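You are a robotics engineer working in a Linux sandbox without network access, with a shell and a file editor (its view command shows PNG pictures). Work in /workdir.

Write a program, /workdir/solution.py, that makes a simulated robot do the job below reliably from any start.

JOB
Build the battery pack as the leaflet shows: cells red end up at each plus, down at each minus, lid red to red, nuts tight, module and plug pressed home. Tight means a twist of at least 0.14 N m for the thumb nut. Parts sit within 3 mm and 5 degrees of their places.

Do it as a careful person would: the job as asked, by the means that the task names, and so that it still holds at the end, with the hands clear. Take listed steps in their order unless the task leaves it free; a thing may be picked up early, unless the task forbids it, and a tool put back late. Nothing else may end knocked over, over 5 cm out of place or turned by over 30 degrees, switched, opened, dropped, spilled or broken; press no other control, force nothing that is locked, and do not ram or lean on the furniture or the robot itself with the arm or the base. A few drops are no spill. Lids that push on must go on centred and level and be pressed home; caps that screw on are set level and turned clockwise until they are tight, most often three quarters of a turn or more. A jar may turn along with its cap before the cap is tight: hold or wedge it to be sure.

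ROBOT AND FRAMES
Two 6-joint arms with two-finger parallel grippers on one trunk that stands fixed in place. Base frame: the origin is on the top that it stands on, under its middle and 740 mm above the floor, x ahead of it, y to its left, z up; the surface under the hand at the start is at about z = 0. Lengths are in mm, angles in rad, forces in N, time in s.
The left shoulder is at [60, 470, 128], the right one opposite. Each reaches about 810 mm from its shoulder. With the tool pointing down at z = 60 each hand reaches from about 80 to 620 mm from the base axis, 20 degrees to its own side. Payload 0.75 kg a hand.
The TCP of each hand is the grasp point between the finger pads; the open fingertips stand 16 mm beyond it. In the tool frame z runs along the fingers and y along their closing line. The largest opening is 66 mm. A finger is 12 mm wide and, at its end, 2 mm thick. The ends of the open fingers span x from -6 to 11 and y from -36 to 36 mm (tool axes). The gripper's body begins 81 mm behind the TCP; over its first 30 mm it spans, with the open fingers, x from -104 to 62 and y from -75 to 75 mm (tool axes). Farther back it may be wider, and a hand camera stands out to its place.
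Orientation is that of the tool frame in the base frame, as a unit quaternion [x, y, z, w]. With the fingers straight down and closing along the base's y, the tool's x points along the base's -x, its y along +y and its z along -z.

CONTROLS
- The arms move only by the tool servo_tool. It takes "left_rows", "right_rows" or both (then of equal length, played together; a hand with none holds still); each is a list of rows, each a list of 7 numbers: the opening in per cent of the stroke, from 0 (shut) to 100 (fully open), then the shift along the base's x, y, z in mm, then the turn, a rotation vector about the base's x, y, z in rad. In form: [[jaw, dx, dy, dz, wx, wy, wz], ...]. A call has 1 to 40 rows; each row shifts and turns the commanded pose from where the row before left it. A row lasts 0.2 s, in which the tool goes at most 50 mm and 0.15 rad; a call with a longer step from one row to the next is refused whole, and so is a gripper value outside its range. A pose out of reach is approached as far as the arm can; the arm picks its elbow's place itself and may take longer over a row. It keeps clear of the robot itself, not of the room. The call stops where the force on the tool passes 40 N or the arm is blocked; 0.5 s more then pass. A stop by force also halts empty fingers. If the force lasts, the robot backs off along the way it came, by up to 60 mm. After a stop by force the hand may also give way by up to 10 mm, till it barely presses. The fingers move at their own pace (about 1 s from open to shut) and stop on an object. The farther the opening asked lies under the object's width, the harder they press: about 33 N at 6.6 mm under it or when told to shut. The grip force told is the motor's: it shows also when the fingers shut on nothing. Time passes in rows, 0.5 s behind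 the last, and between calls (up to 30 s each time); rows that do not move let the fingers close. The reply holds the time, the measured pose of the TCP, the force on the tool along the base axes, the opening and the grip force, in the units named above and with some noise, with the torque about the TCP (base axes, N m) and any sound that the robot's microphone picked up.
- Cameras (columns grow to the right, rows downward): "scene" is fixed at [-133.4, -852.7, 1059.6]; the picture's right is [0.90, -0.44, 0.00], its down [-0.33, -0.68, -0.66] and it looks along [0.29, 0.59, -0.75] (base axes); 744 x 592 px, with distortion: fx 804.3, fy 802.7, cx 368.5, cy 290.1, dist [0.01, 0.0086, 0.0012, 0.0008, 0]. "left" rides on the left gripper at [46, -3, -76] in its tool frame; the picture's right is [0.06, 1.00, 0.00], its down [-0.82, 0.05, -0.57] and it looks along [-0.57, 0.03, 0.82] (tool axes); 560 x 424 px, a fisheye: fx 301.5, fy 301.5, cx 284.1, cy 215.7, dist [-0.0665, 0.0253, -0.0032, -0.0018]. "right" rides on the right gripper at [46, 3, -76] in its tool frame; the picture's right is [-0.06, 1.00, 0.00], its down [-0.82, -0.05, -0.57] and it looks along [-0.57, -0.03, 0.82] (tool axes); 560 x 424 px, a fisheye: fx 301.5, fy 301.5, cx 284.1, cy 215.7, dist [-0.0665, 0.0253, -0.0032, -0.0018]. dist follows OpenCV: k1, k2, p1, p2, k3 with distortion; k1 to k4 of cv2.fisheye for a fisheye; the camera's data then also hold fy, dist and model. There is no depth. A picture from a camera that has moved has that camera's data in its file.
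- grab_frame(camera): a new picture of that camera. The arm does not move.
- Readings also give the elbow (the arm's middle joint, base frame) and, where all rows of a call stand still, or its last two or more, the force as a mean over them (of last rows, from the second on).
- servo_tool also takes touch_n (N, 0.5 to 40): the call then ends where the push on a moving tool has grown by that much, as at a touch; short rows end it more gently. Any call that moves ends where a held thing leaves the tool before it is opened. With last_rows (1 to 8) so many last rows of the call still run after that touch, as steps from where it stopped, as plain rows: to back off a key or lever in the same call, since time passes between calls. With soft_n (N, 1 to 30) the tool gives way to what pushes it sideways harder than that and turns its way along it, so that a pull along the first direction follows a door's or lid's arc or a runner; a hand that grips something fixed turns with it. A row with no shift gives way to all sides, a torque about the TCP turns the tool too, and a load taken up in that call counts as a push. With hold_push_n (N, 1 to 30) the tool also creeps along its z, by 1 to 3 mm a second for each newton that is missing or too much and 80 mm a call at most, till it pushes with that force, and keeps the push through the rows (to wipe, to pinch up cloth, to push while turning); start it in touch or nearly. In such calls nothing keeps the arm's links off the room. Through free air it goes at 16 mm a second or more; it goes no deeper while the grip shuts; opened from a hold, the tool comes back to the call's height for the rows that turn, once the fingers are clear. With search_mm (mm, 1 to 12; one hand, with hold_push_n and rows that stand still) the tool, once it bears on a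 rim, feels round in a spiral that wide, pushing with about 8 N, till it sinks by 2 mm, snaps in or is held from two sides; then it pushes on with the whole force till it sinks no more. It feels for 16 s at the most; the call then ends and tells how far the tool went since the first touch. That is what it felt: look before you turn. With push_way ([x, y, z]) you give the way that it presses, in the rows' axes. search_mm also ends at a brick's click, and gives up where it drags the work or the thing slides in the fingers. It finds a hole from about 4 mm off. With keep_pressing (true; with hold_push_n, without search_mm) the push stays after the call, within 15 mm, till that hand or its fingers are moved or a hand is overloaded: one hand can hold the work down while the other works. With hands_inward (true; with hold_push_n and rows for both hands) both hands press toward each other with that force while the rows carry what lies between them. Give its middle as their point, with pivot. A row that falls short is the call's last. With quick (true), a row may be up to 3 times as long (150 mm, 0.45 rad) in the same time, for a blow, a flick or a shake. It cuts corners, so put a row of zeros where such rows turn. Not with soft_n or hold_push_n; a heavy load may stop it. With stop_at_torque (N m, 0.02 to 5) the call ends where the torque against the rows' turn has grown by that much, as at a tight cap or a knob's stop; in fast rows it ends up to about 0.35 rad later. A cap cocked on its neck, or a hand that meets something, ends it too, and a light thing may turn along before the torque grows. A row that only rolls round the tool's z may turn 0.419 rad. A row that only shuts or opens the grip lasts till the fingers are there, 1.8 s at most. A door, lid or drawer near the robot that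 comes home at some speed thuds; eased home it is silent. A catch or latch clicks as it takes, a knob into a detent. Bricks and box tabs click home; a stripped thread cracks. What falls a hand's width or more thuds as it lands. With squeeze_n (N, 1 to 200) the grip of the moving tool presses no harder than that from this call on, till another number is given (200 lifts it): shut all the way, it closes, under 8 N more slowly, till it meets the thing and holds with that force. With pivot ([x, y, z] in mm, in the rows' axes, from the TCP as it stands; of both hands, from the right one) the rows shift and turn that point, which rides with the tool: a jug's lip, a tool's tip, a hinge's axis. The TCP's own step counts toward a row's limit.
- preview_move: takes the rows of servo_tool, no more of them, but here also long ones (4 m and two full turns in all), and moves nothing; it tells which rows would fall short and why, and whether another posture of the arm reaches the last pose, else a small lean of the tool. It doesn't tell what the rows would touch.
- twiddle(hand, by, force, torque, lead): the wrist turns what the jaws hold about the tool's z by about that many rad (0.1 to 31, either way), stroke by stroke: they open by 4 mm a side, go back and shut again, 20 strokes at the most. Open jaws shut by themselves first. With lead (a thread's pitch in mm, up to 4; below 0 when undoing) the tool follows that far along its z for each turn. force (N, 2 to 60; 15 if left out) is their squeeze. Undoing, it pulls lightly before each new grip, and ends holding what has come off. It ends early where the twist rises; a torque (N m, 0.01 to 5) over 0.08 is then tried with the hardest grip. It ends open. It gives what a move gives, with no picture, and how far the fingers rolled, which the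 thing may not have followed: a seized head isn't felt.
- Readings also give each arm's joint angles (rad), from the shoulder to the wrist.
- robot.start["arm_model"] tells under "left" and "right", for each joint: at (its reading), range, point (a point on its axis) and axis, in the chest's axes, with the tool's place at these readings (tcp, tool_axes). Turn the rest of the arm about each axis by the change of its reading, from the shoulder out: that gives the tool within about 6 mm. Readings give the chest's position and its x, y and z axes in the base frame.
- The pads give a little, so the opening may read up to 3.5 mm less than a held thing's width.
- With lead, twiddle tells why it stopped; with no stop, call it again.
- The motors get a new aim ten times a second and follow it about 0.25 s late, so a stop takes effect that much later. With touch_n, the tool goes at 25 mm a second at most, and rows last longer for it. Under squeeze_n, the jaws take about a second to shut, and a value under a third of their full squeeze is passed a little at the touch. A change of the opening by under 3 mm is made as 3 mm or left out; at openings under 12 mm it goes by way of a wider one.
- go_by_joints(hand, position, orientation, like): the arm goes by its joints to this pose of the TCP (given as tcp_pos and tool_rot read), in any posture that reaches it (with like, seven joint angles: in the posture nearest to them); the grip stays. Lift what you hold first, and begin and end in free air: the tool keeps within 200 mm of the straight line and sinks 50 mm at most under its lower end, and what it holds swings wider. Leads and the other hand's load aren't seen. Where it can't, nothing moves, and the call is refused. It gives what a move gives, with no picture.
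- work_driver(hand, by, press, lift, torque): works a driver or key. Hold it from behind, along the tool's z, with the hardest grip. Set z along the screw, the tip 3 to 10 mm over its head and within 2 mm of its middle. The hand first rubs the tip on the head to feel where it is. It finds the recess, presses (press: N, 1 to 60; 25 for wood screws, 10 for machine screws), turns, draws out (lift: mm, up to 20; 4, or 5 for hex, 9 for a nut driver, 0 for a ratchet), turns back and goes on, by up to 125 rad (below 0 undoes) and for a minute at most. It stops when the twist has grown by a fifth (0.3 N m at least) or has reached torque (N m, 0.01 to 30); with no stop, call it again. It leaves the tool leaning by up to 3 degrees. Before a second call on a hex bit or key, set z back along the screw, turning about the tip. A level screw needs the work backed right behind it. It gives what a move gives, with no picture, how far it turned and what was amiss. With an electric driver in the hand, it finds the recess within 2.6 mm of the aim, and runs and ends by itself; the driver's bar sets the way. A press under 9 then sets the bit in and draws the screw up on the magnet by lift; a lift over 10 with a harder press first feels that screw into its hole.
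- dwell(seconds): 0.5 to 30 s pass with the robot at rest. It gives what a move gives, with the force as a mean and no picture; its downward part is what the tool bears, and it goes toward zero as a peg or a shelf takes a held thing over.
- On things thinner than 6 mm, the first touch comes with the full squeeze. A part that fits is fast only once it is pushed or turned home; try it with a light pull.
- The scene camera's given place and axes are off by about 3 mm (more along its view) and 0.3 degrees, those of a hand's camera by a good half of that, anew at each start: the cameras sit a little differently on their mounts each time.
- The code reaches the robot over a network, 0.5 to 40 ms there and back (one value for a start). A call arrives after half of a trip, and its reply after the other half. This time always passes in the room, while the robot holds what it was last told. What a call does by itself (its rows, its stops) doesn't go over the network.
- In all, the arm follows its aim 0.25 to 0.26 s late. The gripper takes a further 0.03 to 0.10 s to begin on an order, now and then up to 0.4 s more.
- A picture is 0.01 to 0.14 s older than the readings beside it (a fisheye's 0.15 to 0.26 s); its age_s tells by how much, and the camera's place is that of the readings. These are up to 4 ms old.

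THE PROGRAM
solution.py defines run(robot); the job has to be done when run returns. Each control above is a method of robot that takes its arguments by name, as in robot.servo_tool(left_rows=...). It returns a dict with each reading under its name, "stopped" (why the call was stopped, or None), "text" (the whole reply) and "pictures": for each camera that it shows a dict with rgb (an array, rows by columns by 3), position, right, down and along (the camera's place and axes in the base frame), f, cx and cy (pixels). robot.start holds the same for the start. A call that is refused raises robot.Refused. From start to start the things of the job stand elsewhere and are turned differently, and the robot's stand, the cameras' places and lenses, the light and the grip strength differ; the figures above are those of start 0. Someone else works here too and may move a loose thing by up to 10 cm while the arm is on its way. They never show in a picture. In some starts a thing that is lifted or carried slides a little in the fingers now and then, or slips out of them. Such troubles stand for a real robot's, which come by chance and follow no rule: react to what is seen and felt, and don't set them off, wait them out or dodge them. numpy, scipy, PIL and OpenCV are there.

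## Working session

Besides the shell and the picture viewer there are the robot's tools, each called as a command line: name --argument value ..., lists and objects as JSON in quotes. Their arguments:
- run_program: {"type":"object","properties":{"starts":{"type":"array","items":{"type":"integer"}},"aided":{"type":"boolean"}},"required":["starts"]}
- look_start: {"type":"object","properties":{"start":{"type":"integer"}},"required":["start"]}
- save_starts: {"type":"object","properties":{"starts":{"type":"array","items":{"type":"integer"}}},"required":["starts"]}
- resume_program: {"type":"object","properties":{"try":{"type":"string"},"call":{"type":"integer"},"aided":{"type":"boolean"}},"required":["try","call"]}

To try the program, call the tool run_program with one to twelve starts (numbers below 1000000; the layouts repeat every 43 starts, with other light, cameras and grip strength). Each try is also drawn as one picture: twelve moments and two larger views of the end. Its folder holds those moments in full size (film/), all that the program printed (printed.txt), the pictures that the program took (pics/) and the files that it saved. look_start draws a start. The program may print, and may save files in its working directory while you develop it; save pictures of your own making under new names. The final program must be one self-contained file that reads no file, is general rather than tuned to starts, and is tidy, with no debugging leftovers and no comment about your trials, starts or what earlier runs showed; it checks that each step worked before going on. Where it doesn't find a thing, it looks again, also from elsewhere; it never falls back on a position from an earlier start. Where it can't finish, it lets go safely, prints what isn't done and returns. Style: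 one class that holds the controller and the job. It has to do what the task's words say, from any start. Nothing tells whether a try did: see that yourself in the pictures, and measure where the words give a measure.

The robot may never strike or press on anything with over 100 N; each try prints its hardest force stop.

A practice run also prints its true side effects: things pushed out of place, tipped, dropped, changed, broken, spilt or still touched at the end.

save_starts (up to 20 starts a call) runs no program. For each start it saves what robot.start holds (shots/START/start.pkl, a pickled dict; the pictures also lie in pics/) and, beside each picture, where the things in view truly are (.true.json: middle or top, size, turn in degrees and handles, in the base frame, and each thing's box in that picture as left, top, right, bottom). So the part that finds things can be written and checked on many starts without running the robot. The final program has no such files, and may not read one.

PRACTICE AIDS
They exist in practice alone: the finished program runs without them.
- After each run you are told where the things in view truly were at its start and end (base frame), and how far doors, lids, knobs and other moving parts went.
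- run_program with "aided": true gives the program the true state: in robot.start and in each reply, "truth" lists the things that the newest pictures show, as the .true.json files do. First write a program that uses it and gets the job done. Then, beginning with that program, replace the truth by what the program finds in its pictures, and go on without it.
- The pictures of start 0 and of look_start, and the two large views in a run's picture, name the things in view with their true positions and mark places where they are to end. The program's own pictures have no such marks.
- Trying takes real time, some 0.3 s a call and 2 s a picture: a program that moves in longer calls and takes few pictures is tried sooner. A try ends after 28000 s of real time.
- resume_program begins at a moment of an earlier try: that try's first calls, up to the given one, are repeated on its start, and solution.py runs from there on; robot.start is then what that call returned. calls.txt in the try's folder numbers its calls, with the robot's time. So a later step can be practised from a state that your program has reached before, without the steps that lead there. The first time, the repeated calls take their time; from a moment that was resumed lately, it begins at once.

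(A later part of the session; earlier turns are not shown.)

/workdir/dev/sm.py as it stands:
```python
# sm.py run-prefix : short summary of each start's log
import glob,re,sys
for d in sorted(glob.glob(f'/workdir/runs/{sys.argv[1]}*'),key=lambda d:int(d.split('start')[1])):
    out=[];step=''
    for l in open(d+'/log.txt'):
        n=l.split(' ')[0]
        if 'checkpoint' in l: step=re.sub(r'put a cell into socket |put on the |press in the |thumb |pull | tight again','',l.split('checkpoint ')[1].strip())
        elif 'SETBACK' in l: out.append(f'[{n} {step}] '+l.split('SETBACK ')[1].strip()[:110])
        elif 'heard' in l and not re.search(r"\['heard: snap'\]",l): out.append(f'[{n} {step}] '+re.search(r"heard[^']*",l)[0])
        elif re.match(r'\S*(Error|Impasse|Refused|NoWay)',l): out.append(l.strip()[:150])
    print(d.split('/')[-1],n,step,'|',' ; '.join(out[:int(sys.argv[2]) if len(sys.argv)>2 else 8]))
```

run_program --starts '[165,149,143,164,116,166,167,168,169,170,171,172]'

```text
start 165: the program ran to its end; ended at 1402 s after 693 calls; force stops 0; side effects: none; picture: runs/057_start165/film.png
truly, at the start (base frame, mm): cell cradle middle [204.0, 34.0, 45.0], turned -40.0 degrees; teal cell middle [221.0, 259.0, 38.0], turned -82.0 degrees; teal cell middle [176.0, 291.0, 38.0], turned -32.0 degrees; teal cell middle [186.0, 216.0, 38.0], turned 18.0 degrees; teal cell middle [181.0, 253.0, 38.0], turned 68.0 degrees; teal cell middle [360.0, 214.0, 9.0], turned 15.0 degrees; teal cell middle [226.0, 221.0, 38.0], turned 168.0 degrees; yellow cell spacer middle [58.0, -153.0, 6.0], turned -122.0 degrees; contact lid middle [257.0, -234.0, 10.0], turned -88.0 degrees; thumb nut middle [398.0, -70.0, 8.0], turned 42.0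 degrees; thumb nut middle [401.0, -215.0, 8.0], turned -130.0 degrees; blue protection module middle [432.0, 377.0, 9.0], turned 173.0 degrees; orange link plug middle [354.0, -351.0, 6.0], turned -4.0 degrees; cell stand middle [201.0, 256.0, 10.0], turned -82.0 degrees; battery pack leaflet middle [559.0, -3.0, 133.0], turned -99.0 degrees
truly, at the end (base frame, mm): cell cradle middle [201.0, 30.0, 45.0], turned -44.0 degrees; teal cell middle [193.0, 38.0, 42.0], turned 166.0 degrees; teal cell middle [241.0, -8.0, 42.0], turned -24.0 degrees; teal cell middle [161.0, 68.0, 42.0], turned 101.0 degrees; teal cell middle [210.0, 22.0, 42.0], turned 105.0 degrees; teal cell middle [225.0, 7.0, 42.0], turned -127.0 degrees; teal cell middle [178.0, 53.0, 42.0], turned 176.0 degrees; yellow cell spacer middle [201.0, 30.0, 69.0], turned -44.0 degrees; contact lid middle [201.0, 31.0, 84.0], turned -44.0 degrees; thumb nut middle [145.0, 85.0, 93.0], turned 98.0 degrees; thumb nut middle [258.0, -24.0, 93.0], turned -97.0 degrees; blue protection module middle [185.0, 46.0, 95.0], turned -44.0 degrees; orange link plug middle [227.0, 6.0, 102.0], turned 136.0 degrees; cell stand middle [201.0, 256.0, 10.0], turned -82.0 degrees
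0 setbacks; real 1006 s

start 149: the program ran to its end; ended at 1413 s after 690 calls; force stops 0; side effects: none; picture: runs/057_start149/film.png
truly, at the start (base frame, mm): cell cradle middle [335.0, -77.0, 45.0], turned -95.0 degrees; teal cell middle [181.0, 151.0, 38.0], turned -54.0 degrees; teal cell middle [126.0, 158.0, 38.0], turned -4.0 degrees; teal cell middle [171.0, 97.0, 38.0], turned 46.0 degrees; teal cell middle [149.0, 128.0, 38.0], turned 96.0 degrees; teal cell middle [318.0, 165.0, 9.0], turned 0.0 degrees; teal cell middle [203.0, 121.0, 38.0], turned -164.0 degrees; yellow cell spacer middle [105.0, -166.0, 6.0], turned 32.0 degrees; contact lid middle [261.0, -382.0, 10.0], turned 118.0 degrees; thumb nut middle [259.0, -133.0, 8.0], turned 117.0 degrees; thumb nut middle [399.0, -322.0, 8.0], turned 116.0 degrees; blue protection module middle [236.0, 301.0, 9.0], turned -79.0 degrees; orange link plug middle [379.0, -391.0, 6.0], turned -121.0 degrees; battery pack leaflet middle [536.0, -10.0, 133.0], turned -82.0 degrees; cell stand middle [165.0, 140.0, 10.0], turned -54.0 degrees
truly, at the end (base frame, mm): cell cradle middle [337.0, -77.0, 45.0], turned -93.0 degrees; teal cell middle [338.0, -66.0, 42.0], turned -47.0 degrees; teal cell middle [338.0, -44.0, 42.0], turned -28.0 degrees; teal cell middle [340.0, -23.0, 42.0], turned 52.0 degrees; teal cell middle [336.0, -89.0, 42.0], turned 57.0 degrees; teal cell middle [335.0, -110.0, 42.0], turned -103.0 degrees; teal cell middle [334.0, -132.0, 42.0], turned -156.0 degrees; yellow cell spacer middle [336.0, -77.0, 69.0], turned 87.0 degrees; contact lid middle [336.0, -77.0, 84.0], turned -93.0 degrees; thumb nut middle [333.0, -156.0, 93.0], turned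 -33.0 degrees; thumb nut middle [341.0, 2.0, 93.0], turned -83.0 degrees; blue protection module middle [337.0, -55.0, 95.0], turned -92.0 degrees; orange link plug middle [335.0, -114.0, 102.0], turned 87.0 degrees; cell stand middle [163.0, 137.0, 10.0], turned -54.0 degrees
1 setbacks; real 1020 s

start 143: the program ran to its end; ended at 1312 s after 649 calls; force stops 0; side effects: none; picture: runs/057_start143/film.png
truly, at the start (base frame, mm): cell cradle middle [213.0, 6.0, 45.0], turned -95.0 degrees; teal cell middle [199.0, 216.0, 38.0], turned -56.0 degrees; teal cell middle [144.0, 225.0, 38.0], turned -6.0 degrees; teal cell middle [187.0, 162.0, 38.0], turned 44.0 degrees; teal cell middle [166.0, 194.0, 38.0], turned 94.0 degrees; teal cell middle [358.0, 306.0, 9.0], turned 0.0 degrees; teal cell middle [220.0, 184.0, 38.0], turned -166.0 degrees; yellow cell spacer middle [116.0, -52.0, 6.0], turned -79.0 degrees; contact lid middle [176.0, -225.0, 10.0], turned 168.0 degrees; thumb nut middle [347.0, -74.0, 8.0], turned 1.0 degrees; thumb nut middle [319.0, -200.0, 8.0], turned -43.0 degrees; blue protection module middle [131.0, 320.0, 9.0], turned -141.0 degrees; orange link plug middle [396.0, -280.0, 6.0], turned 128.0 degrees; battery pack leaflet middle [548.0, 55.0, 133.0], turned -94.0 degrees; cell stand middle [182.0, 205.0, 10.0], turned -56.0 degrees
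truly, at the end (base frame, mm): cell cradle middle [217.0, 5.0, 45.0], turned -96.0 degrees; teal cell middle [218.0, 16.0, 42.0], turned 132.0 degrees; teal cell middle [220.0, 38.0, 42.0], turned -46.0 degrees; teal cell middle [222.0, 60.0, 42.0], turned 50.0 degrees; teal cell middle [212.0, -50.0, 42.0], turned 70.0 degrees; teal cell middle [214.0, -28.0, 42.0], turned 20.0 degrees; teal cell middle [216.0, -6.0, 42.0], turned 140.0 degrees; yellow cell spacer middle [216.0, 5.0, 69.0], turned -96.0 degrees; contact lid middle [217.0, 6.0, 84.0], turned -95.0 degrees; thumb nut middle [210.0, -74.0, 93.0], turned -48.0 degrees; thumb nut middle [225.0, 84.0, 93.0], turned -70.0 degrees; blue protection module middle [219.0, 28.0, 95.0], turned -95.0 degrees; orange link plug middle [213.0, -30.0, 102.0], turned 83.0 degrees; cell stand middle [182.0, 205.0, 10.0], turned -56.0 degrees
1 setbacks; real 979 s

start 164: the program ran to its end; ended at 1212 s after 620 calls; force stops 0; side effects: none; picture: runs/057_start164/film.png
truly, at the start (base frame, mm): cell cradle middle [230.0, 5.0, 45.0], turned -14.0 degrees; teal cell middle [350.0, 176.0, 38.0], turned -120.0 degrees; teal cell middle [335.0, 228.0, 38.0], turned -70.0 degrees; teal cell middle [297.0, 163.0, 38.0], turned -20.0 degrees; teal cell middle [316.0, 196.0, 38.0], turned 30.0 degrees; teal cell middle [159.0, 294.0, 9.0], turned -136.0 degrees; teal cell middle [331.0, 143.0, 38.0], turned 130.0 degrees; yellow cell spacer middle [207.0, -227.0, 6.0], turned 107.0 degrees; contact lid middle [289.0, -245.0, 10.0], turned -90.0 degrees; thumb nut middle [339.0, -158.0, 8.0], turned -36.0 degrees; thumb nut middle [206.0, -93.0, 8.0], turned -92.0 degrees; blue protection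 module middle [253.0, 384.0, 9.0], turned 11.0 degrees; orange link plug middle [339.0, -108.0, 6.0], turned -165.0 degrees; cell stand middle [333.0, 186.0, 10.0], turned -120.0 degrees; battery pack leaflet middle [530.0, 46.0, 133.0], turned -93.0 degrees
truly, at the end (base frame, mm): cell cradle middle [231.0, 6.0, 45.0], turned -15.0 degrees; yellow cell spacer middle [231.0, 5.0, 69.0], turned -16.0 degrees; contact lid middle [231.0, 5.0, 84.0], turned -15.0 degrees; thumb nut middle [155.0, 27.0, 93.0], turned -95.0 degrees; thumb nut middle [307.0, -15.0, 93.0], turned -84.0 degrees; blue protection module middle [210.0, 11.0, 95.0], turned -16.0 degrees; orange link plug middle [376.0, -23.0, 6.0], turned -158.0 degrees; cell stand middle [333.0, 187.0, 10.0], turned -121.0 degrees
Can't go on: Impasse('too many setbacks in a row')
Not done: press in the plug
10 setbacks; real 914 s

start 116: the program ran to its end; ended at 1312 s after 656 calls; force stops 0; side effects: none; picture: runs/057_start116/film.png
truly, at the start (base frame, mm): cell cradle middle [289.0, -45.0, 45.0], turned 20.0 degrees; teal cell middle [327.0, 115.0, 9.0], turned 153.0 degrees; teal cell middle [240.0, 153.0, 38.0], turned -40.0 degrees; teal cell middle [240.0, 77.0, 38.0], turned 10.0 degrees; teal cell middle [240.0, 115.0, 38.0], turned 60.0 degrees; teal cell middle [125.0, 191.0, 9.0], turned -107.0 degrees; teal cell middle [280.0, 77.0, 38.0], turned 160.0 degrees; yellow cell spacer middle [61.0, -146.0, 6.0], turned -121.0 degrees; contact lid middle [242.0, -343.0, 10.0], turned -89.0 degrees; thumb nut middle [221.0, -210.0, 8.0], turned 171.0 degrees; thumb nut middle [264.0, -203.0, 8.0], turned -98.0 degrees; blue protection module middle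 [179.0, 273.0, 9.0], turned 128.0 degrees; orange link plug middle [440.0, -365.0, 6.0], turned 46.0 degrees; cell stand middle [260.0, 115.0, 10.0], turned -90.0 degrees; battery pack leaflet middle [531.0, -51.0, 133.0], turned -92.0 degrees
truly, at the end (base frame, mm): cell cradle middle [294.0, -55.0, 45.0], turned 14.0 degrees; teal cell middle [284.0, -58.0, 42.0], turned 28.0 degrees; teal cell middle [348.0, -42.0, 42.0], turned 17.0 degrees; teal cell middle [241.0, -68.0, 42.0], turned -20.0 degrees; teal cell middle [305.0, -52.0, 42.0], turned 148.0 degrees; teal cell middle [327.0, -47.0, 42.0], turned 114.0 degrees; teal cell middle [263.0, -63.0, 42.0], turned 85.0 degrees; yellow cell spacer middle [295.0, -55.0, 69.0], turned -166.0 degrees; contact lid middle [295.0, -55.0, 84.0], turned 14.0 degrees; thumb nut middle [371.0, -36.0, 93.0], turned -103.0 degrees; thumb nut middle [218.0, -74.0, 93.0], turned -95.0 degrees; blue protection module middle [273.0, -60.0, 95.0], turned 14.0 degrees; orange link plug middle [329.0, -46.0, 102.0], turned -167.0 degrees; cell stand middle [260.0, 115.0, 10.0], turned -90.0 degrees
0 setbacks; real 949 s

start 166: the program ran to its end; ended at 1318 s after 668 calls; force stops 0; side effects: none; picture: runs/057_start166/film.png
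truly, at the start (base frame, mm): cell cradle middle [251.0, -1.0, 45.0], turned 109.0 degrees; teal cell middle [311.0, 221.0, 38.0], turned -113.0 degrees; teal cell middle [289.0, 271.0, 38.0], turned -63.0 degrees; teal cell middle [127.0, 99.0, 9.0], turned -127.0 degrees; teal cell middle [274.0, 236.0, 38.0], turned 37.0 degrees; teal cell middle [326.0, 256.0, 38.0], turned 87.0 degrees; teal cell middle [297.0, 186.0, 38.0], turned 137.0 degrees; yellow cell spacer middle [514.0, -290.0, 6.0], turned 24.0 degrees; contact lid middle [206.0, -261.0, 10.0], turned -101.0 degrees; thumb nut middle [374.0, -123.0, 8.0], turned -3.0 degrees; thumb nut middle [427.0, -139.0, 8.0], turned -100.0 degrees; blue protection module middle [91.0, 334.0, 9.0], turned -165.0 degrees; orange link plug middle [417.0, -203.0, 6.0], turned 68.0 degrees; cell stand middle [293.0, 229.0, 10.0], turned -113.0 degrees; battery pack leaflet middle [538.0, 105.0, 133.0], turned -87.0 degrees
truly, at the end (base frame, mm): cell cradle middle [259.0, -2.0, 45.0], turned 104.0 degrees; teal cell middle [262.0, -13.0, 42.0], turned 149.0 degrees; teal cell middle [246.0, 51.0, 42.0], turned -102.0 degrees; teal cell middle [251.0, 30.0, 42.0], turned 2.0 degrees; teal cell middle [256.0, 9.0, 42.0], turned 74.0 degrees; teal cell middle [273.0, -55.0, 42.0], turned 168.0 degrees; teal cell middle [267.0, -34.0, 42.0], turned 114.0 degrees; yellow cell spacer middle [259.0, -1.0, 69.0], turned 104.0 degrees; contact lid middle [260.0, -1.0, 84.0], turned 104.0 degrees; thumb nut middle [278.0, -78.0, 93.0], turned -43.0 degrees; thumb nut middle [240.0, 75.0, 93.0], turned 109.0 degrees; blue protection module middle [265.0, -22.0, 95.0], turned 104.0 degrees; orange link plug middle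 [251.0, 33.0, 102.0], turned 104.0 degrees; cell stand middle [293.0, 229.0, 10.0], turned -113.0 degrees
1 setbacks; real 961 s

start 167: the program ran to its end; ended at 1298 s after 638 calls; force stops 0; side effects: none; picture: runs/057_start167/film.png
truly, at the start (base frame, mm): cell cradle middle [313.0, -89.0, 45.0], turned -93.0 degrees; teal cell middle [296.0, 104.0, 38.0], turned -97.0 degrees; teal cell middle [261.0, 147.0, 38.0], turned -47.0 degrees; teal cell middle [129.0, 79.0, 9.0], turned 0.0 degrees; teal cell middle [256.0, 109.0, 38.0], turned 53.0 degrees; teal cell middle [301.0, 142.0, 38.0], turned 103.0 degrees; teal cell middle [291.0, 66.0, 38.0], turned 153.0 degrees; yellow cell spacer middle [106.0, -111.0, 6.0], turned 115.0 degrees; contact lid middle [213.0, -266.0, 10.0], turned -82.0 degrees; thumb nut middle [365.0, -253.0, 8.0], turned 14.0 degrees; thumb nut middle [312.0, -283.0, 8.0], turned 167.0 degrees; blue protection module middle [245.0, 210.0, 9.0], turned 33.0 degrees; orange link plug middle [263.0, -467.0, 6.0], turned -40.0 degrees; cell stand middle [276.0, 107.0, 10.0], turned -97.0 degrees
truly, at the end (base frame, mm): cell cradle middle [310.0, -88.0, 45.0], turned -95.0 degrees; teal cell middle [311.0, -78.0, 42.0], turned -50.0 degrees; teal cell middle [306.0, -143.0, 42.0], turned -45.0 degrees; teal cell middle [308.0, -121.0, 42.0], turned -109.0 degrees; teal cell middle [310.0, -99.0, 42.0], turned 55.0 degrees; teal cell middle [315.0, -34.0, 42.0], turned 150.0 degrees; teal cell middle [313.0, -56.0, 42.0], turned 111.0 degrees; yellow cell spacer middle [310.0, -88.0, 69.0], turned -95.0 degrees; contact lid middle [310.0, -88.0, 84.0], turned -95.0 degrees; thumb nut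 middle [304.0, -167.0, 93.0], turned -58.0 degrees; thumb nut middle [317.0, -10.0, 93.0], turned 121.0 degrees; blue protection module middle [312.0, -66.0, 95.0], turned -95.0 degrees; orange link plug middle [307.0, -124.0, 102.0], turned 86.0 degrees; cell stand middle [276.0, 106.0, 10.0], turned -97.0 degrees
0 setbacks; real 904 s

start 168: the program ran to its end; ended at 1414 s after 664 calls; force stops 0; side effects: none; picture: runs/057_start168/film.png
truly, at the start (base frame, mm): cell cradle middle [139.0, 151.0, 45.0], turned -21.0 degrees; teal cell middle [336.0, 306.0, 38.0], turned -83.0 degrees; teal cell middle [292.0, 339.0, 38.0], turned -33.0 degrees; teal cell middle [197.0, 361.0, 9.0], turned -117.0 degrees; teal cell middle [297.0, 301.0, 38.0], turned 67.0 degrees; teal cell middle [371.0, 427.0, 9.0], turned -130.0 degrees; teal cell middle [341.0, 268.0, 38.0], turned 167.0 degrees; yellow cell spacer middle [143.0, -78.0, 6.0], turned 35.0 degrees; contact lid middle [286.0, -79.0, 10.0], turned -95.0 degrees; thumb nut middle [288.0, 81.0, 8.0], turned -155.0 degrees; thumb nut middle [394.0, -46.0, 8.0], turned 30.0 degrees; blue protection module middle [230.0, 447.0, 9.0], turned 111.0 degrees; orange link plug middle [252.0, -201.0, 6.0], turned 111.0 degrees; cell stand middle [317.0, 303.0, 10.0], turned -83.0 degrees; battery pack leaflet middle [556.0, 211.0, 133.0], turned -83.0 degrees
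truly, at the end (base frame, mm): cell cradle middle [139.0, 154.0, 45.0], turned -22.0 degrees; teal cell middle [88.0, 174.0, 42.0], turned -52.0 degrees; teal cell middle [150.0, 149.0, 42.0], turned -32.0 degrees; teal cell middle [129.0, 158.0, 42.0], turned -74.0 degrees; teal cell middle [109.0, 165.0, 42.0], turned 128.0 degrees; teal cell middle [190.0, 133.0, 42.0], turned -34.0 degrees; teal cell middle [170.0, 141.0, 42.0], turned 19.0 degrees; yellow cell spacer middle [139.0, 153.0, 69.0], turned 158.0 degrees; contact lid middle [139.0, 153.0, 84.0], turned -22.0 degrees; thumb nut middle [66.0, 183.0, 93.0], turned 102.0 degrees; thumb nut middle [213.0, 124.0, 93.0], turned -5.0 degrees; blue protection module middle [118.0, 162.0, 95.0], turned -22.0 degrees; orange link plug middle [172.0, 140.0, 102.0], turned 158.0 degrees; cell stand middle [317.0, 303.0, 10.0], turned -83.0 degrees; battery pack leaflet middle [556.0, 211.0, 133.0], turned -83.0 degrees
1 setbacks; real 987 s

start 169: the program ran to its end; ended at 4551 s after 1775 calls; force stops 0; side effects: none; picture: runs/057_start169/film.png
truly, at the start (base frame, mm): cell cradle middle [124.0, -5.0, 45.0], turned 95.0 degrees; teal cell middle [351.0, 301.0, 38.0], turned -70.0 degrees; teal cell middle [300.0, 323.0, 38.0], turned -20.0 degrees; teal cell middle [327.0, 251.0, 38.0], turned 30.0 degrees; teal cell middle [313.0, 287.0, 38.0], turned 80.0 degrees; teal cell middle [338.0, 336.0, 38.0], turned 130.0 degrees; teal cell middle [364.0, 265.0, 38.0], turned -180.0 degrees; yellow cell spacer middle [137.0, -244.0, 6.0], turned -103.0 degrees; contact lid middle [230.0, -94.0, 10.0], turned -87.0 degrees; thumb nut middle [367.0, 25.0, 8.0], turned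 60.0 degrees; thumb nut middle [414.0, -105.0, 8.0], turned 136.0 degrees; blue protection module middle [374.0, 406.0, 9.0], turned -71.0 degrees; orange link plug middle [503.0, -118.0, 6.0], turned 152.0 degrees; cell stand middle [332.0, 294.0, 10.0], turned -70.0 degrees; battery pack leaflet middle [561.0, 156.0, 133.0], turned -90.0 degrees
truly, at the end (base frame, mm): cell cradle middle [125.0, -7.0, 45.0], turned 95.0 degrees; teal cell middle [129.0, -62.0, 43.0], turned -101.0 degrees; teal cell middle [127.0, -40.0, 43.0], turned -99.0 degrees; teal cell middle [125.0, -18.0, 43.0], turned 61.0 degrees; teal cell middle [396.0, 106.0, 9.0], turned 31.0 degrees; teal cell middle [122.0, 26.0, 43.0], turned 128.0 degrees; teal cell middle [267.0, 70.0, 9.0], turned 44.0 degrees; yellow cell spacer middle [137.0, -244.0, 6.0], turned -103.0 degrees; contact lid middle [230.0, -94.0, 10.0], turned -87.0 degrees; thumb nut middle [367.0, 25.0, 8.0], turned 60.0 degrees; thumb nut middle [414.0, -105.0, 8.0], turned 136.0 degrees; blue protection module middle [374.0, 406.0, 9.0], turned -71.0 degrees; orange link plug middle [503.0, -118.0, 6.0], turned 152.0 degrees; cell stand middle [334.0, 294.0, 10.0], turned -70.0 degrees; battery pack leaflet middle [561.0, 156.0, 133.0], turned -90.0 degrees
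Can't go on: Impasse('the work takes too long')
Not done: put a cell into socket 4
Not done: put a cell into socket 6
Not done: put on the spacer
Not done: put on the lid
Not done: set on thumb nut 1
Not done: tighten thumb nut 1
Not done: set on thumb nut 2
Not done: tighten thumb nut 2
Not done: press in the module
Not done: press in the plug
80 setbacks; real 2415 s

start 170: the program ran to its end; ended at 1393 s after 682 calls; force stops 0; side effects: none; picture: runs/057_start170/film.png
truly, at the start (base frame, mm): cell cradle middle [223.0, -33.0, 45.0], turned -89.0 degrees; teal cell middle [191.0, 151.0, 38.0], turned -92.0 degrees; teal cell middle [152.0, 190.0, 38.0], turned -42.0 degrees; teal cell middle [150.0, 114.0, 38.0], turned 8.0 degrees; teal cell middle [151.0, 152.0, 38.0], turned 58.0 degrees; teal cell middle [301.0, 116.0, 9.0], turned 0.0 degrees; teal cell middle [190.0, 113.0, 38.0], turned 158.0 degrees; yellow cell spacer middle [115.0, -39.0, 6.0], turned 85.0 degrees; contact lid middle [194.0, -301.0, 10.0], turned -80.0 degrees; thumb nut middle [290.0, -175.0, 8.0], turned -160.0 degrees; thumb nut middle [383.0, -242.0, 8.0], turned -41.0 degrees; blue protection module middle [96.0, 326.0, 9.0], turned -147.0 degrees; orange link plug middle [352.0, -340.0, 6.0], turned 156.0 degrees; battery pack leaflet middle [494.0, 28.0, 133.0], turned -79.0 degrees; cell stand middle [171.0, 152.0, 10.0], turned -92.0 degrees
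truly, at the end (base frame, mm): cell cradle middle [226.0, -37.0, 45.0], turned -93.0 degrees; teal cell middle [227.0, -25.0, 42.0], turned 116.0 degrees; teal cell middle [223.0, -91.0, 42.0], turned -58.0 degrees; teal cell middle [229.0, 18.0, 42.0], turned 52.0 degrees; teal cell middle [225.0, -47.0, 42.0], turned 57.0 degrees; teal cell middle [224.0, -69.0, 42.0], turned -106.0 degrees; teal cell middle [228.0, -4.0, 42.0], turned 142.0 degrees; yellow cell spacer middle [226.0, -36.0, 69.0], turned -94.0 degrees; contact lid middle [226.0, -36.0, 84.0], turned -93.0 degrees; thumb nut middle [222.0, -115.0, 93.0], turned -116.0 degrees; thumb nut middle [231.0, 42.0, 93.0], turned -108.0 degrees; blue protection module middle [227.0, -14.0, 95.0], turned -94.0 degrees; orange link plug middle [224.0, -72.0, 102.0], turned -95.0 degrees; cell stand middle [170.0, 154.0, 10.0], turned -91.0 degrees
0 setbacks; real 987 s

start 171: the program ran to its end; ended at 1372 s after 686 calls; force stops 0; side effects: none; picture: runs/057_start171/film.png
truly, at the start (base frame, mm): cell cradle middle [257.0, 81.0, 45.0], turned -86.0 degrees; teal cell middle [295.0, 277.0, 38.0], turned -76.0 degrees; teal cell middle [247.0, 304.0, 38.0], turned -26.0 degrees; teal cell middle [141.0, 142.0, 9.0], turned 74.0 degrees; teal cell middle [257.0, 268.0, 38.0], turned 74.0 degrees; teal cell middle [415.0, 409.0, 9.0], turned -176.0 degrees; teal cell middle [305.0, 241.0, 38.0], turned 174.0 degrees; yellow cell spacer middle [148.0, -43.0, 6.0], turned 103.0 degrees; contact lid middle [258.0, -135.0, 10.0], turned -75.0 degrees; thumb nut middle [354.0, 68.0, 8.0], turned -173.0 degrees; thumb nut middle [386.0, -46.0, 8.0], turned -135.0 degrees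; blue protection module middle [175.0, 356.0, 9.0], turned -73.0 degrees; orange link plug middle [423.0, -209.0, 6.0], turned 21.0 degrees; cell stand middle [276.0, 273.0, 10.0], turned -76.0 degrees; battery pack leaflet middle [536.0, 95.0, 133.0], turned -96.0 degrees
truly, at the end (base frame, mm): cell cradle middle [258.0, 83.0, 45.0], turned -85.0 degrees; teal cell middle [253.0, 137.0, 42.0], turned 150.0 degrees; teal cell middle [263.0, 28.0, 42.0], turned -66.0 degrees; teal cell middle [261.0, 50.0, 42.0], turned 8.0 degrees; teal cell middle [259.0, 72.0, 42.0], turned 62.0 degrees; teal cell middle [257.0, 94.0, 42.0], turned -129.0 degrees; teal cell middle [255.0, 115.0, 42.0], turned 135.0 degrees; yellow cell spacer middle [257.0, 83.0, 69.0], turned 95.0 degrees; contact lid middle [258.0, 83.0, 84.0], turned -85.0 degrees; thumb nut middle [251.0, 162.0, 93.0], turned 88.0 degrees; thumb nut middle [265.0, 4.0, 93.0], turned 78.0 degrees; blue protection module middle [256.0, 105.0, 95.0], turned -85.0 degrees; orange link plug middle [261.0, 47.0, 102.0], turned 96.0 degrees; cell stand middle [276.0, 273.0, 10.0], turned -76.0 degrees
1 setbacks; real 958 s

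start 172: the program ran to its end; ended at 1243 s after 612 calls; force stops 0; side effects: none; picture: runs/057_start172/film.png
truly, at the start (base frame, mm): cell cradle middle [189.0, -118.0, 45.0], turned -142.0 degrees; teal cell middle [322.0, 80.0, 38.0], turned -102.0 degrees; teal cell middle [291.0, 126.0, 38.0], turned -52.0 degrees; teal cell middle [275.0, 51.0, 38.0], turned -2.0 degrees; teal cell middle [283.0, 88.0, 38.0], turned 48.0 degrees; teal cell middle [416.0, 187.0, 9.0], turned 7.0 degrees; teal cell middle [314.0, 43.0, 38.0], turned 148.0 degrees; yellow cell spacer middle [152.0, -316.0, 6.0], turned 172.0 degrees; contact lid middle [302.0, -353.0, 10.0], turned -79.0 degrees; thumb nut middle [352.0, -140.0, 8.0], turned -102.0 degrees; thumb nut middle [327.0, -214.0, 8.0], turned 97.0 degrees; blue protection module middle [121.0, 251.0, 9.0], turned -33.0 degrees; orange link plug middle [393.0, -369.0, 6.0], turned -44.0 degrees; cell stand middle [303.0, 84.0, 10.0], turned -102.0 degrees; battery pack leaflet middle [558.0, -91.0, 133.0], turned -84.0 degrees
truly, at the end (base frame, mm): cell cradle middle [190.0, -122.0, 45.0], turned -145.0 degrees; teal cell middle [199.0, -116.0, 42.0], turned -69.0 degrees; teal cell middle [145.0, -154.0, 42.0], turned -94.0 degrees; teal cell middle [235.0, -90.0, 42.0], turned -180.0 degrees; teal cell middle [181.0, -128.0, 42.0], turned 170.0 degrees; teal cell middle [163.0, -141.0, 42.0], turned 113.0 degrees; teal cell middle [217.0, -103.0, 42.0], turned 106.0 degrees; yellow cell spacer middle [190.0, -122.0, 69.0], turned -145.0 degrees; contact lid middle [190.0, -122.0, 84.0], turned -144.0 degrees; thumb nut middle [126.0, -168.0, 93.0], turned -121.0 degrees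; thumb nut middle [255.0, -77.0, 93.0], turned 60.0 degrees; blue protection module middle [208.0, -109.0, 95.0], turned -144.0 degrees; orange link plug middle [161.0, -143.0, 102.0], turned -146.0 degrees; cell stand middle [302.0, 84.0, 10.0], turned -102.0 degrees
0 setbacks; real 870 s
```

```bash
cd /workdir/dev; python sm.py 057 | cut -c1-900; awk '/checkpoint press in the plug/{f=1} f' ../runs/057_start164/log.txt | cut -c1-150 | head -50
```

```text
057_start116 654 end | 
057_start143 648 end | [259 set on nut 1] the right arm was stopped: stopped in row 26 (right hand): the held thing left the tool; the commanded pose is
057_start149 688 end | [458 set on nut 2] the nut is not where it was
057_start164 619 plug | [595 plug] the plug is not where it was ; [601 plug] no way to bring the plug to its place ; [603 plug] no way to bring the plug to its place ; [605 plug] no way to bring the plug to its place ; [607 plug] no way to bring the plug to its place ; [609 plug] no way to bring the plug to its place ; [611 plug] no way to bring the plug to its place ; [613 plug] no way to bring the plug to its place
057_start165 692 end | 
057_start166 667 end | [226 spacer] the spacer is not where it was
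057_start167 637 end | 
057_start168 662 end | [145 2] the fingers missed the cell
057_start169 1768 4 | [91 1] the cell doesn't go into its place ; [167 1] the cell doesn't go into its place ; [245 1] the cell doesn't go into its place ; [257 1] the cell is not where it was ; [267 1] the cell is not where it was ; [345 1] the cell doesn't go into its place ; [429 1] the cell doesn't go into its place ; [441 1] the cell is not where it was
057_start170 681 end | 
057_start171 685 end | [142 5] the cell doesn't go into its place
057_start172 610 end | 
587 == checkpoint press in the plug
591    fit r 0.8mm 0.14deg cr0:0.67 st1:0.86 ce4:1.00 sp8:0.90 li9:0.79 nu10:0.79 0.2s
591    fit r 0.3mm 0.06deg cr0:0.68 st1:0.86 ce4:1.00 sp8:0.90 li9:0.83 nu10:0.78 0.1s
591   seen pl13 0.00 0.00 0 hidden None
591    fit r 0.8mm 0.08deg cr0:0.67 st1:0.86 ce4:1.00 sp8:0.91 li9:0.83 nu10:0.79 pl13:0.81 0.4s
591   try_out pl13 tilt 90 0.81 []
591    fit r 0.8mm 0.05deg cr0:0.68 st1:0.86 ce4:1.00 sp8:0.90 li9:0.82 nu10:0.78 pl13:0.52 0.6s
591   try_out pl13 tilt 0 0.52 []
591   spot r pl13 True 0.86 [ 344. -129.    6.] None
591    fit r 0.4mm 0.08deg cr0:0.67 st1:0.86 ce4:1.00 sp8:0.91 li9:0.83 nu10:0.79 pl13:0.81 0.3s
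591 == checkpoint press in the plug
591   choose pl13 right 0.57 5.54 [ 140.92 -123.37    5.7 ]
595    fit r 1.4mm 0.36deg cr0:0.57 0.1s
595   seen pl13 0.00 0.09 1590 NOT None
595    fit r 0.4mm 0.09deg cr0:0.63 0.2s
595   seen pl13 0.00 0.09 1594 NOT None
595    fit r 0.4mm 0.10deg cr0:0.63 0.1s
595   seen pl13 0.00 0.00 0 hidden None
595    fit r 0.7mm 0.09deg cr0:0.62 pl13:0.91 0.4s
595   try_out pl13 tilt 90 0.91 []
595    fit r 0.8mm 0.11deg cr0:0.63 pl13:0.36 0.1s
595   try_out pl13 tilt 0 0.36 []
595   spot r pl13 True 0.93 [382. -43.   6.] None
595    fit r 0.4mm 0.09deg cr0:0.63 pl13:0.91 0.2s
595 SETBACK the plug is not where it was
596 ! go_by_joints [] None
598 ! go_by_joints [] None
598 == checkpoint press in the plug
601    fit r 0.8mm 0.17deg cr0:1.00 st1:0.95 li9:0.12 nu10:0.79 0.1s
601    fit r 0.3mm 0.05deg cr0:1.00 st1:0.96 li9:0.12 nu10:0.79 0.1s
601   seen pl13 0.00 0.00 0 hidden None
601    fit r 0.6mm 0.06deg cr0:1.00 st1:0.96 li9:0.11 nu10:0.93 pl13:0.88 0.2s
601   try_out pl13 tilt 90 0.88 []
601    fit r 1.9mm 0.08deg cr0:1.00 st1:0.96 li9:0.12 nu10:0.79 pl13:0.38 0.1s
601   try_out pl13 tilt 0 0.38 []
601   spot r pl13 True 0.89 [382. -44.   6.] None
601    fit r 0.3mm 0.06deg cr0:1.00 st1:0.96 li9:0.11 nu10:0.86 pl13:0.86 0.2s
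601 == checkpoint press in the plug
601 SETBACK no way to bring the plug to its place
602 ! go_by_joints [] None
603 ! go_by_joints [] None
603 == checkpoint press in the plug
603 SETBACK no way to bring the plug to its place
604 ! go_by_joints [] None
605 ! go_by_joints [] None
605 == checkpoint press in the plug
605 SETBACK no way to bring the plug to its place
606 ! go_by_joints [] None
607 ! go_by_joints [] None
607 == checkpoint press in the plug
```

```bash
cd /workdir/dev; grep -E "choose|SETBACK|checkpoint|release" ../runs/057_start169/log.txt | cut -c1-130 | head -60; grep SETBACK ../runs/057_start169/log.txt | cut -d' ' -f2- | cut -c1-70 | sort | uniq -c
```

```text
10 == checkpoint put a cell into socket 1
12 == checkpoint put a cell into socket 1
14 == checkpoint put a cell into socket 1
14   choose ce6 left -0.98 0.25 direct
91 SETBACK the cell doesn't go into its place
94 == checkpoint put a cell into socket 1
99 == checkpoint put a cell into socket 1
99   choose ce6 left -1.0 0.08 direct
167 SETBACK the cell doesn't go into its place
170 == checkpoint put a cell into socket 1
175 == checkpoint put a cell into socket 1
175   choose ce6 left -1.0 0.08 direct
245 SETBACK the cell doesn't go into its place
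248 == checkpoint put a cell into socket 1
253 == checkpoint put a cell into socket 1
253   choose ce6 right -1.0 0.08 direct
257 SETBACK the cell is not where it was
260 == checkpoint put a cell into socket 1
263 == checkpoint put a cell into socket 1
263   choose ce6 right -1.0 0.08 direct
267 SETBACK the cell is not where it was
270 == checkpoint put a cell into socket 1
273 == checkpoint put a cell into socket 1
273   choose ce6 left -0.98 0.13 direct
345 SETBACK the cell doesn't go into its place
348 == checkpoint put a cell into socket 1
353 == checkpoint put a cell into socket 1
353   choose ce6 left -0.98 0.13 direct
429 SETBACK the cell doesn't go into its place
432 == checkpoint put a cell into socket 1
437 == checkpoint put a cell into socket 1
437   choose ce6 right -0.98 0.13 direct
441 SETBACK the cell is not where it was
444 == checkpoint put a cell into socket 1
447 == checkpoint put a cell into socket 1
447   choose ce6 left -0.98 0.13 direct
518 SETBACK the cell doesn't go into its place
521 == checkpoint put a cell into socket 1
526 == checkpoint put a cell into socket 1
526   choose ce6 right -0.98 0.14 direct
530 SETBACK the cell is not where it was
533 == checkpoint put a cell into socket 1
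536 == checkpoint put a cell into socket 1
536   choose ce6 right -0.98 0.16 direct
541 SETBACK the cell is not where it was
544 == checkpoint put a cell into socket 1
548 == checkpoint put a cell into socket 1
548   choose ce6 right -0.98 0.16 direct
552 SETBACK the cell is not where it was
555 == checkpoint put a cell into socket 1
558 == checkpoint put a cell into socket 1
558   choose ce4 left -0.98 0.25 direct
642 SETBACK the cell doesn't go into its place
645 == checkpoint put a cell into socket 1
650 == checkpoint put a cell into socket 1
650   choose ce4 left -1.0 0.08 direct
713 SETBACK the cell doesn't go into its place
716 == checkpoint put a cell into socket 1
723 == checkpoint put a cell into socket 1
723   choose ce4 right -1.0 0.08 direct
      1 SETBACK Impasse the work takes too long
      1 SETBACK out of the left arm's reach
     10 SETBACK the cell doesn't go into its place
     10 SETBACK the cell is not where it was
      2 SETBACK the cell sits askew in the fingers
     44 SETBACK the cradle is not where it was
     13 SETBACK the left arm falls short of its aim
```

```bash
cd /workdir/dev; wc -l src/*; python sm.py 057 2>&1 | tail -40
```

```text
   107 src/10_geometry.py
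   119 src/20_parts.py
   268 src/30_vision.py
   182 src/35_detect.py
    91 src/40_arm.py
    72 src/45_grasps.py
   278 src/50_state.py
   120 src/55_motion.py
   159 src/60_plan.py
   204 src/65_find.py
   392 src/70_skills.py
  1992 total
057_start116 654 end | 
057_start143 648 end | [259 set on nut 1] the right arm was stopped: stopped in row 26 (right hand): the held thing left the tool; the commanded pose is
057_start149 688 end | [458 set on nut 2] the nut is not where it was
057_start164 619 plug | [595 plug] the plug is not where it was ; [601 plug] no way to bring the plug to its place ; [603 plug] no way to bring the plug to its place ; [605 plug] no way to bring the plug to its place ; [607 plug] no way to bring the plug to its place ; [609 plug] no way to bring the plug to its place ; [611 plug] no way to bring the plug to its place ; [613 plug] no way to bring the plug to its place
057_start165 692 end | 
057_start166 667 end | [226 spacer] the spacer is not where it was
057_start167 637 end | 
057_start168 662 end | [145 2] the fingers missed the cell
057_start169 1768 4 | [91 1] the cell doesn't go into its place ; [167 1] the cell doesn't go into its place ; [245 1] the cell doesn't go into its place ; [257 1] the cell is not where it was ; [267 1] the cell is not where it was ; [345 1] the cell doesn't go into its place ; [429 1] the cell doesn't go into its place ; [441 1] the cell is not where it was
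057_start170 681 end | 
057_start171 685 end | [142 5] the cell doesn't go into its place
057_start172 610 end | 
```

```bash
cd /workdir/dev; cat src/55_motion* 
```

```text
    # ------------------------------------------------------------ moving

    def call(self, control, **arguments):
        reply = getattr(self.robot, control)(**arguments)
        self.clock = reply["clock"]
        self.snaps += any(line.startswith("heard") and "snap" in line for line in reply["text"].splitlines())
        for hand in self.hands:
            axes = Rotation.from_quat(reply[hand.name + "_tool_rot"]).as_matrix()
            joints = solve_joints(pose(reply[hand.name + "_tcp_pos"] - hand.shoulder, axes))
            if length(joints - hand.joints) > 0.004 or hand.name in str(arguments):
                self.set_joints(hand, joints)
            hand.opening, hand.angles = reply[hand.name + "_grip_width"], reply[hand.name + "_joint angles"]
            hand.force, hand.torque = (np.array(reply[hand.name + name]) for name in ("_force", "_torque"))
        return reply

    @staticmethod
    def lose_command(hand):
        """After a stop, the arm's commanded pose is known only roughly."""
        hand.command, hand.bias, hand.way = hand.joints + droop(hand.joints), np.zeros(6), np.zeros(6)

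    def get_in_step(self, hand):
        """In free air, commands the arm to where it is, so that the commanded pose is known again."""
        self.lose_command(hand)
        tool = pose(hand.shoulder) @ chain(hand.command)[-1]
        with suppress(self.robot.Refused):
            self.call("go_by_joints", hand=hand.name, position=tool[:3, 3].tolist(), like=list(hand.angles),
                      orientation=Rotation.from_matrix(tool[:3, :3]).as_quat().tolist())

    def send(self, hand, aims):
        """Commands these joint angles, one a row."""
        for first in range(0, len(aims), 40):
            batch = aims[first:first + 40]
            tools = np.array([chain(joints)[-1] for joints in (hand.command, *batch)])
            turns = Rotation.from_matrix(tools[1:, :3, :3] @ tools[:-1, :3, :3].transpose(0, 2, 1)).as_rotvec()
            rows = np.c_[np.full(len(batch), hand.jaw), np.diff(tools[:, :3, 3], axis=0), turns]
            reply = self.call("servo_tool", **{hand.name + "_rows": rows.tolist()})
            hand.command = batch[-1]
            short = "out of reach" in reply["text"]
            if short:
                hand.barred = np.r_[hand.barred, [hand.joints]]
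            if short or reply["stopped"]:
                self.lose_command(hand)
                raise Setback(f"the {hand.name} arm was stopped: {reply['stopped'] or 'out of reach'}")

    def learn_play(self, hand, before, way):
        """In free air a joint that has moved trails its command by all its play, any other by no more than that."""
        slack = hand.command - hand.joints - droop(hand.joints) - hand.bias
        moved = (abs(hand.joints - before) > 0.002) & (way != 0)
        turned = moved & (way == -hand.way)
        hand.play = (hand.play + 0.1 * turned * (slack * way - hand.play)).clip(0.4 * PLAY, 2.5 * PLAY)
        hand.bias = hand.bias + slack - np.where(moved, way * hand.play, slack.clip(-hand.play, hand.play))
        hand.way = np.where(moved, way, hand.way)
        if length((chain(hand.joints + hand.bias)[-1] - chain(hand.joints)[-1])[:3, 3]) > 24:
            self.lose_command(hand)
            raise Setback(f"the {hand.name} arm falls short of its aim")

    def drive(self, hand, path, speed=180.0, free=True):
        """Takes the joints along a path, leading each by its play."""
        before, points = hand.joints, np.array([hand.joints, *path])
        points = np.concatenate([points[:1], *[np.linspace(a, b, 2 + int(length(b - a) / 0.05))[1:]
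                                               for a, b in zip(points, points[1:])]])
        tools = np.array([chain(joints)[-1] for joints in points])
        cost = np.maximum.reduce([length(np.diff(tools[:, :3, 3], axis=0)), 330 * abs(np.diff(points, axis=0)).max(1),
                                  330 * length(np.diff(tools[:, :3, :3], axis=0).reshape(-1, 9)) / np.sqrt(2)])
        done = np.r_[0, np.cumsum(cost + 1e-9)]
        stops = np.column_stack([np.interp(ramp(done[-1], speed) * done[-1], done, column) for column in points.T])
        ways = np.sign(np.gradient(stops, axis=0)) * (np.ptp(stops, axis=0) > 0.001)
        aims = [stop + droop(stop) + hand.bias + hand.play * way for stop, way in zip(stops, ways)]
        self.send(hand, np.array([*aims, aims[-1]]))
        if free:
            self.learn_play(hand, before, ways[-1])

    def glide(self, hand, tool, speed=60.0, free=True):
        """Moves the tool along a straight line."""
        start = self.where(hand)
        way = untwist(inverse(start) @ tool)
        shares = np.linspace(0, 1, 2 + int(length(way[:3]) / 10))[1:]
        path = self.joints_for(hand, np.array([start @ twist(way * share) for share in shares]))
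        if (path < JOINT_LOW - 0.2).any() or (abs(path) > 3.04).any():
            raise Setback(f"out of the {hand.name} arm's reach")
        self.drive(hand, path, speed, free)

    def rise(self, hand, height, free=True):
        """Lifts the tool straight up; at the end of its reach the arm draws in as it goes."""
        tools = np.array([raised(self.where(hand), step) for step in np.linspace(0, height, 2 + int(height / 10))[1:]])
        low, high = np.minimum(JOINT_LOW - 0.12, hand.joints), np.maximum(JOINT_HIGH, hand.joints)
        self.drive(hand, self.joints_for(hand, tools, low[2] + hand.error[2] - ELBOW_OFFSET).clip(low, high), 60, free)

    def nudge(self, hand, point, place, speed=25.0, free=True):
        """Brings a point of the tool to a place by a pure shift of the command, which is finer than its turns."""
        before, now = hand.joints, apply(self.where(hand), point)
        tool, shift = chain(hand.command)[-1], (place - now) @ self.foot(hand)[:3, :3]
        aim, *beside = solve_joints(np.array([pose(shift + step) @ tool for step in (0 * X, X, Y, Z)]))
        centre = aim - droop(before + aim - hand.command) - hand.bias - before
        effect = np.array([apply(self.tool_at(hand, before + (aim - hand.command) / 2 + step), point)
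                           for step in 1e-3 * np.r_[np.zeros((1, 6)), np.eye(6)]])
        effect, extra = 1e3 * (effect[1:] - effect[0]), np.zeros(3)
        slack = hand.command - before - droop(before) - hand.bias
        high, low = (hand.play * np.where(side * slack > 0, 1, 0.7) for side in (1, -1))
        for spread in (5, 2, 0.8, 0.3, 0.1):
            tries = extra + spread * self.random.standard_normal((1500, 3))
            pull = centre + tries @ (beside - aim)
            miss = (now + (pull - pull.clip(-low, high)) @ effect - place) * [1, 1, 0.5]
            extra = tries[((miss ** 2).sum(1) + 0.002 * (tries ** 2).sum(1)).argmin()]
        aims = solve_joints(np.array([pose(share * shift + min(1, 2 * share) * extra) @ tool
                                      for share in (*ramp(length(shift), speed)[1:], 1)]))
        self.send(hand, aims)
        if free:
            self.learn_play(hand, before, np.sign(hand.joints - before))

    def set_jaw(self, hand, opening):
        hand.jaw = float(np.clip(100 * opening / STROKE, 0, 100))
        self.send(hand, np.array([hand.command] * 2))

    def pushing(self, hand, joints, point, force):
        """The command with which the arm stays in this posture while a point of the tool pushes straight down."""
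        lever = adjoint(pose(-apply(self.where(hand), point))) @ self.motion(hand)[:, hand.slot][:, :6]
        lead = -force * lever[2] * COMPLIANCE
        return joints + droop(joints) + hand.bias + lead + lead.clip(-hand.play, hand.play)
```

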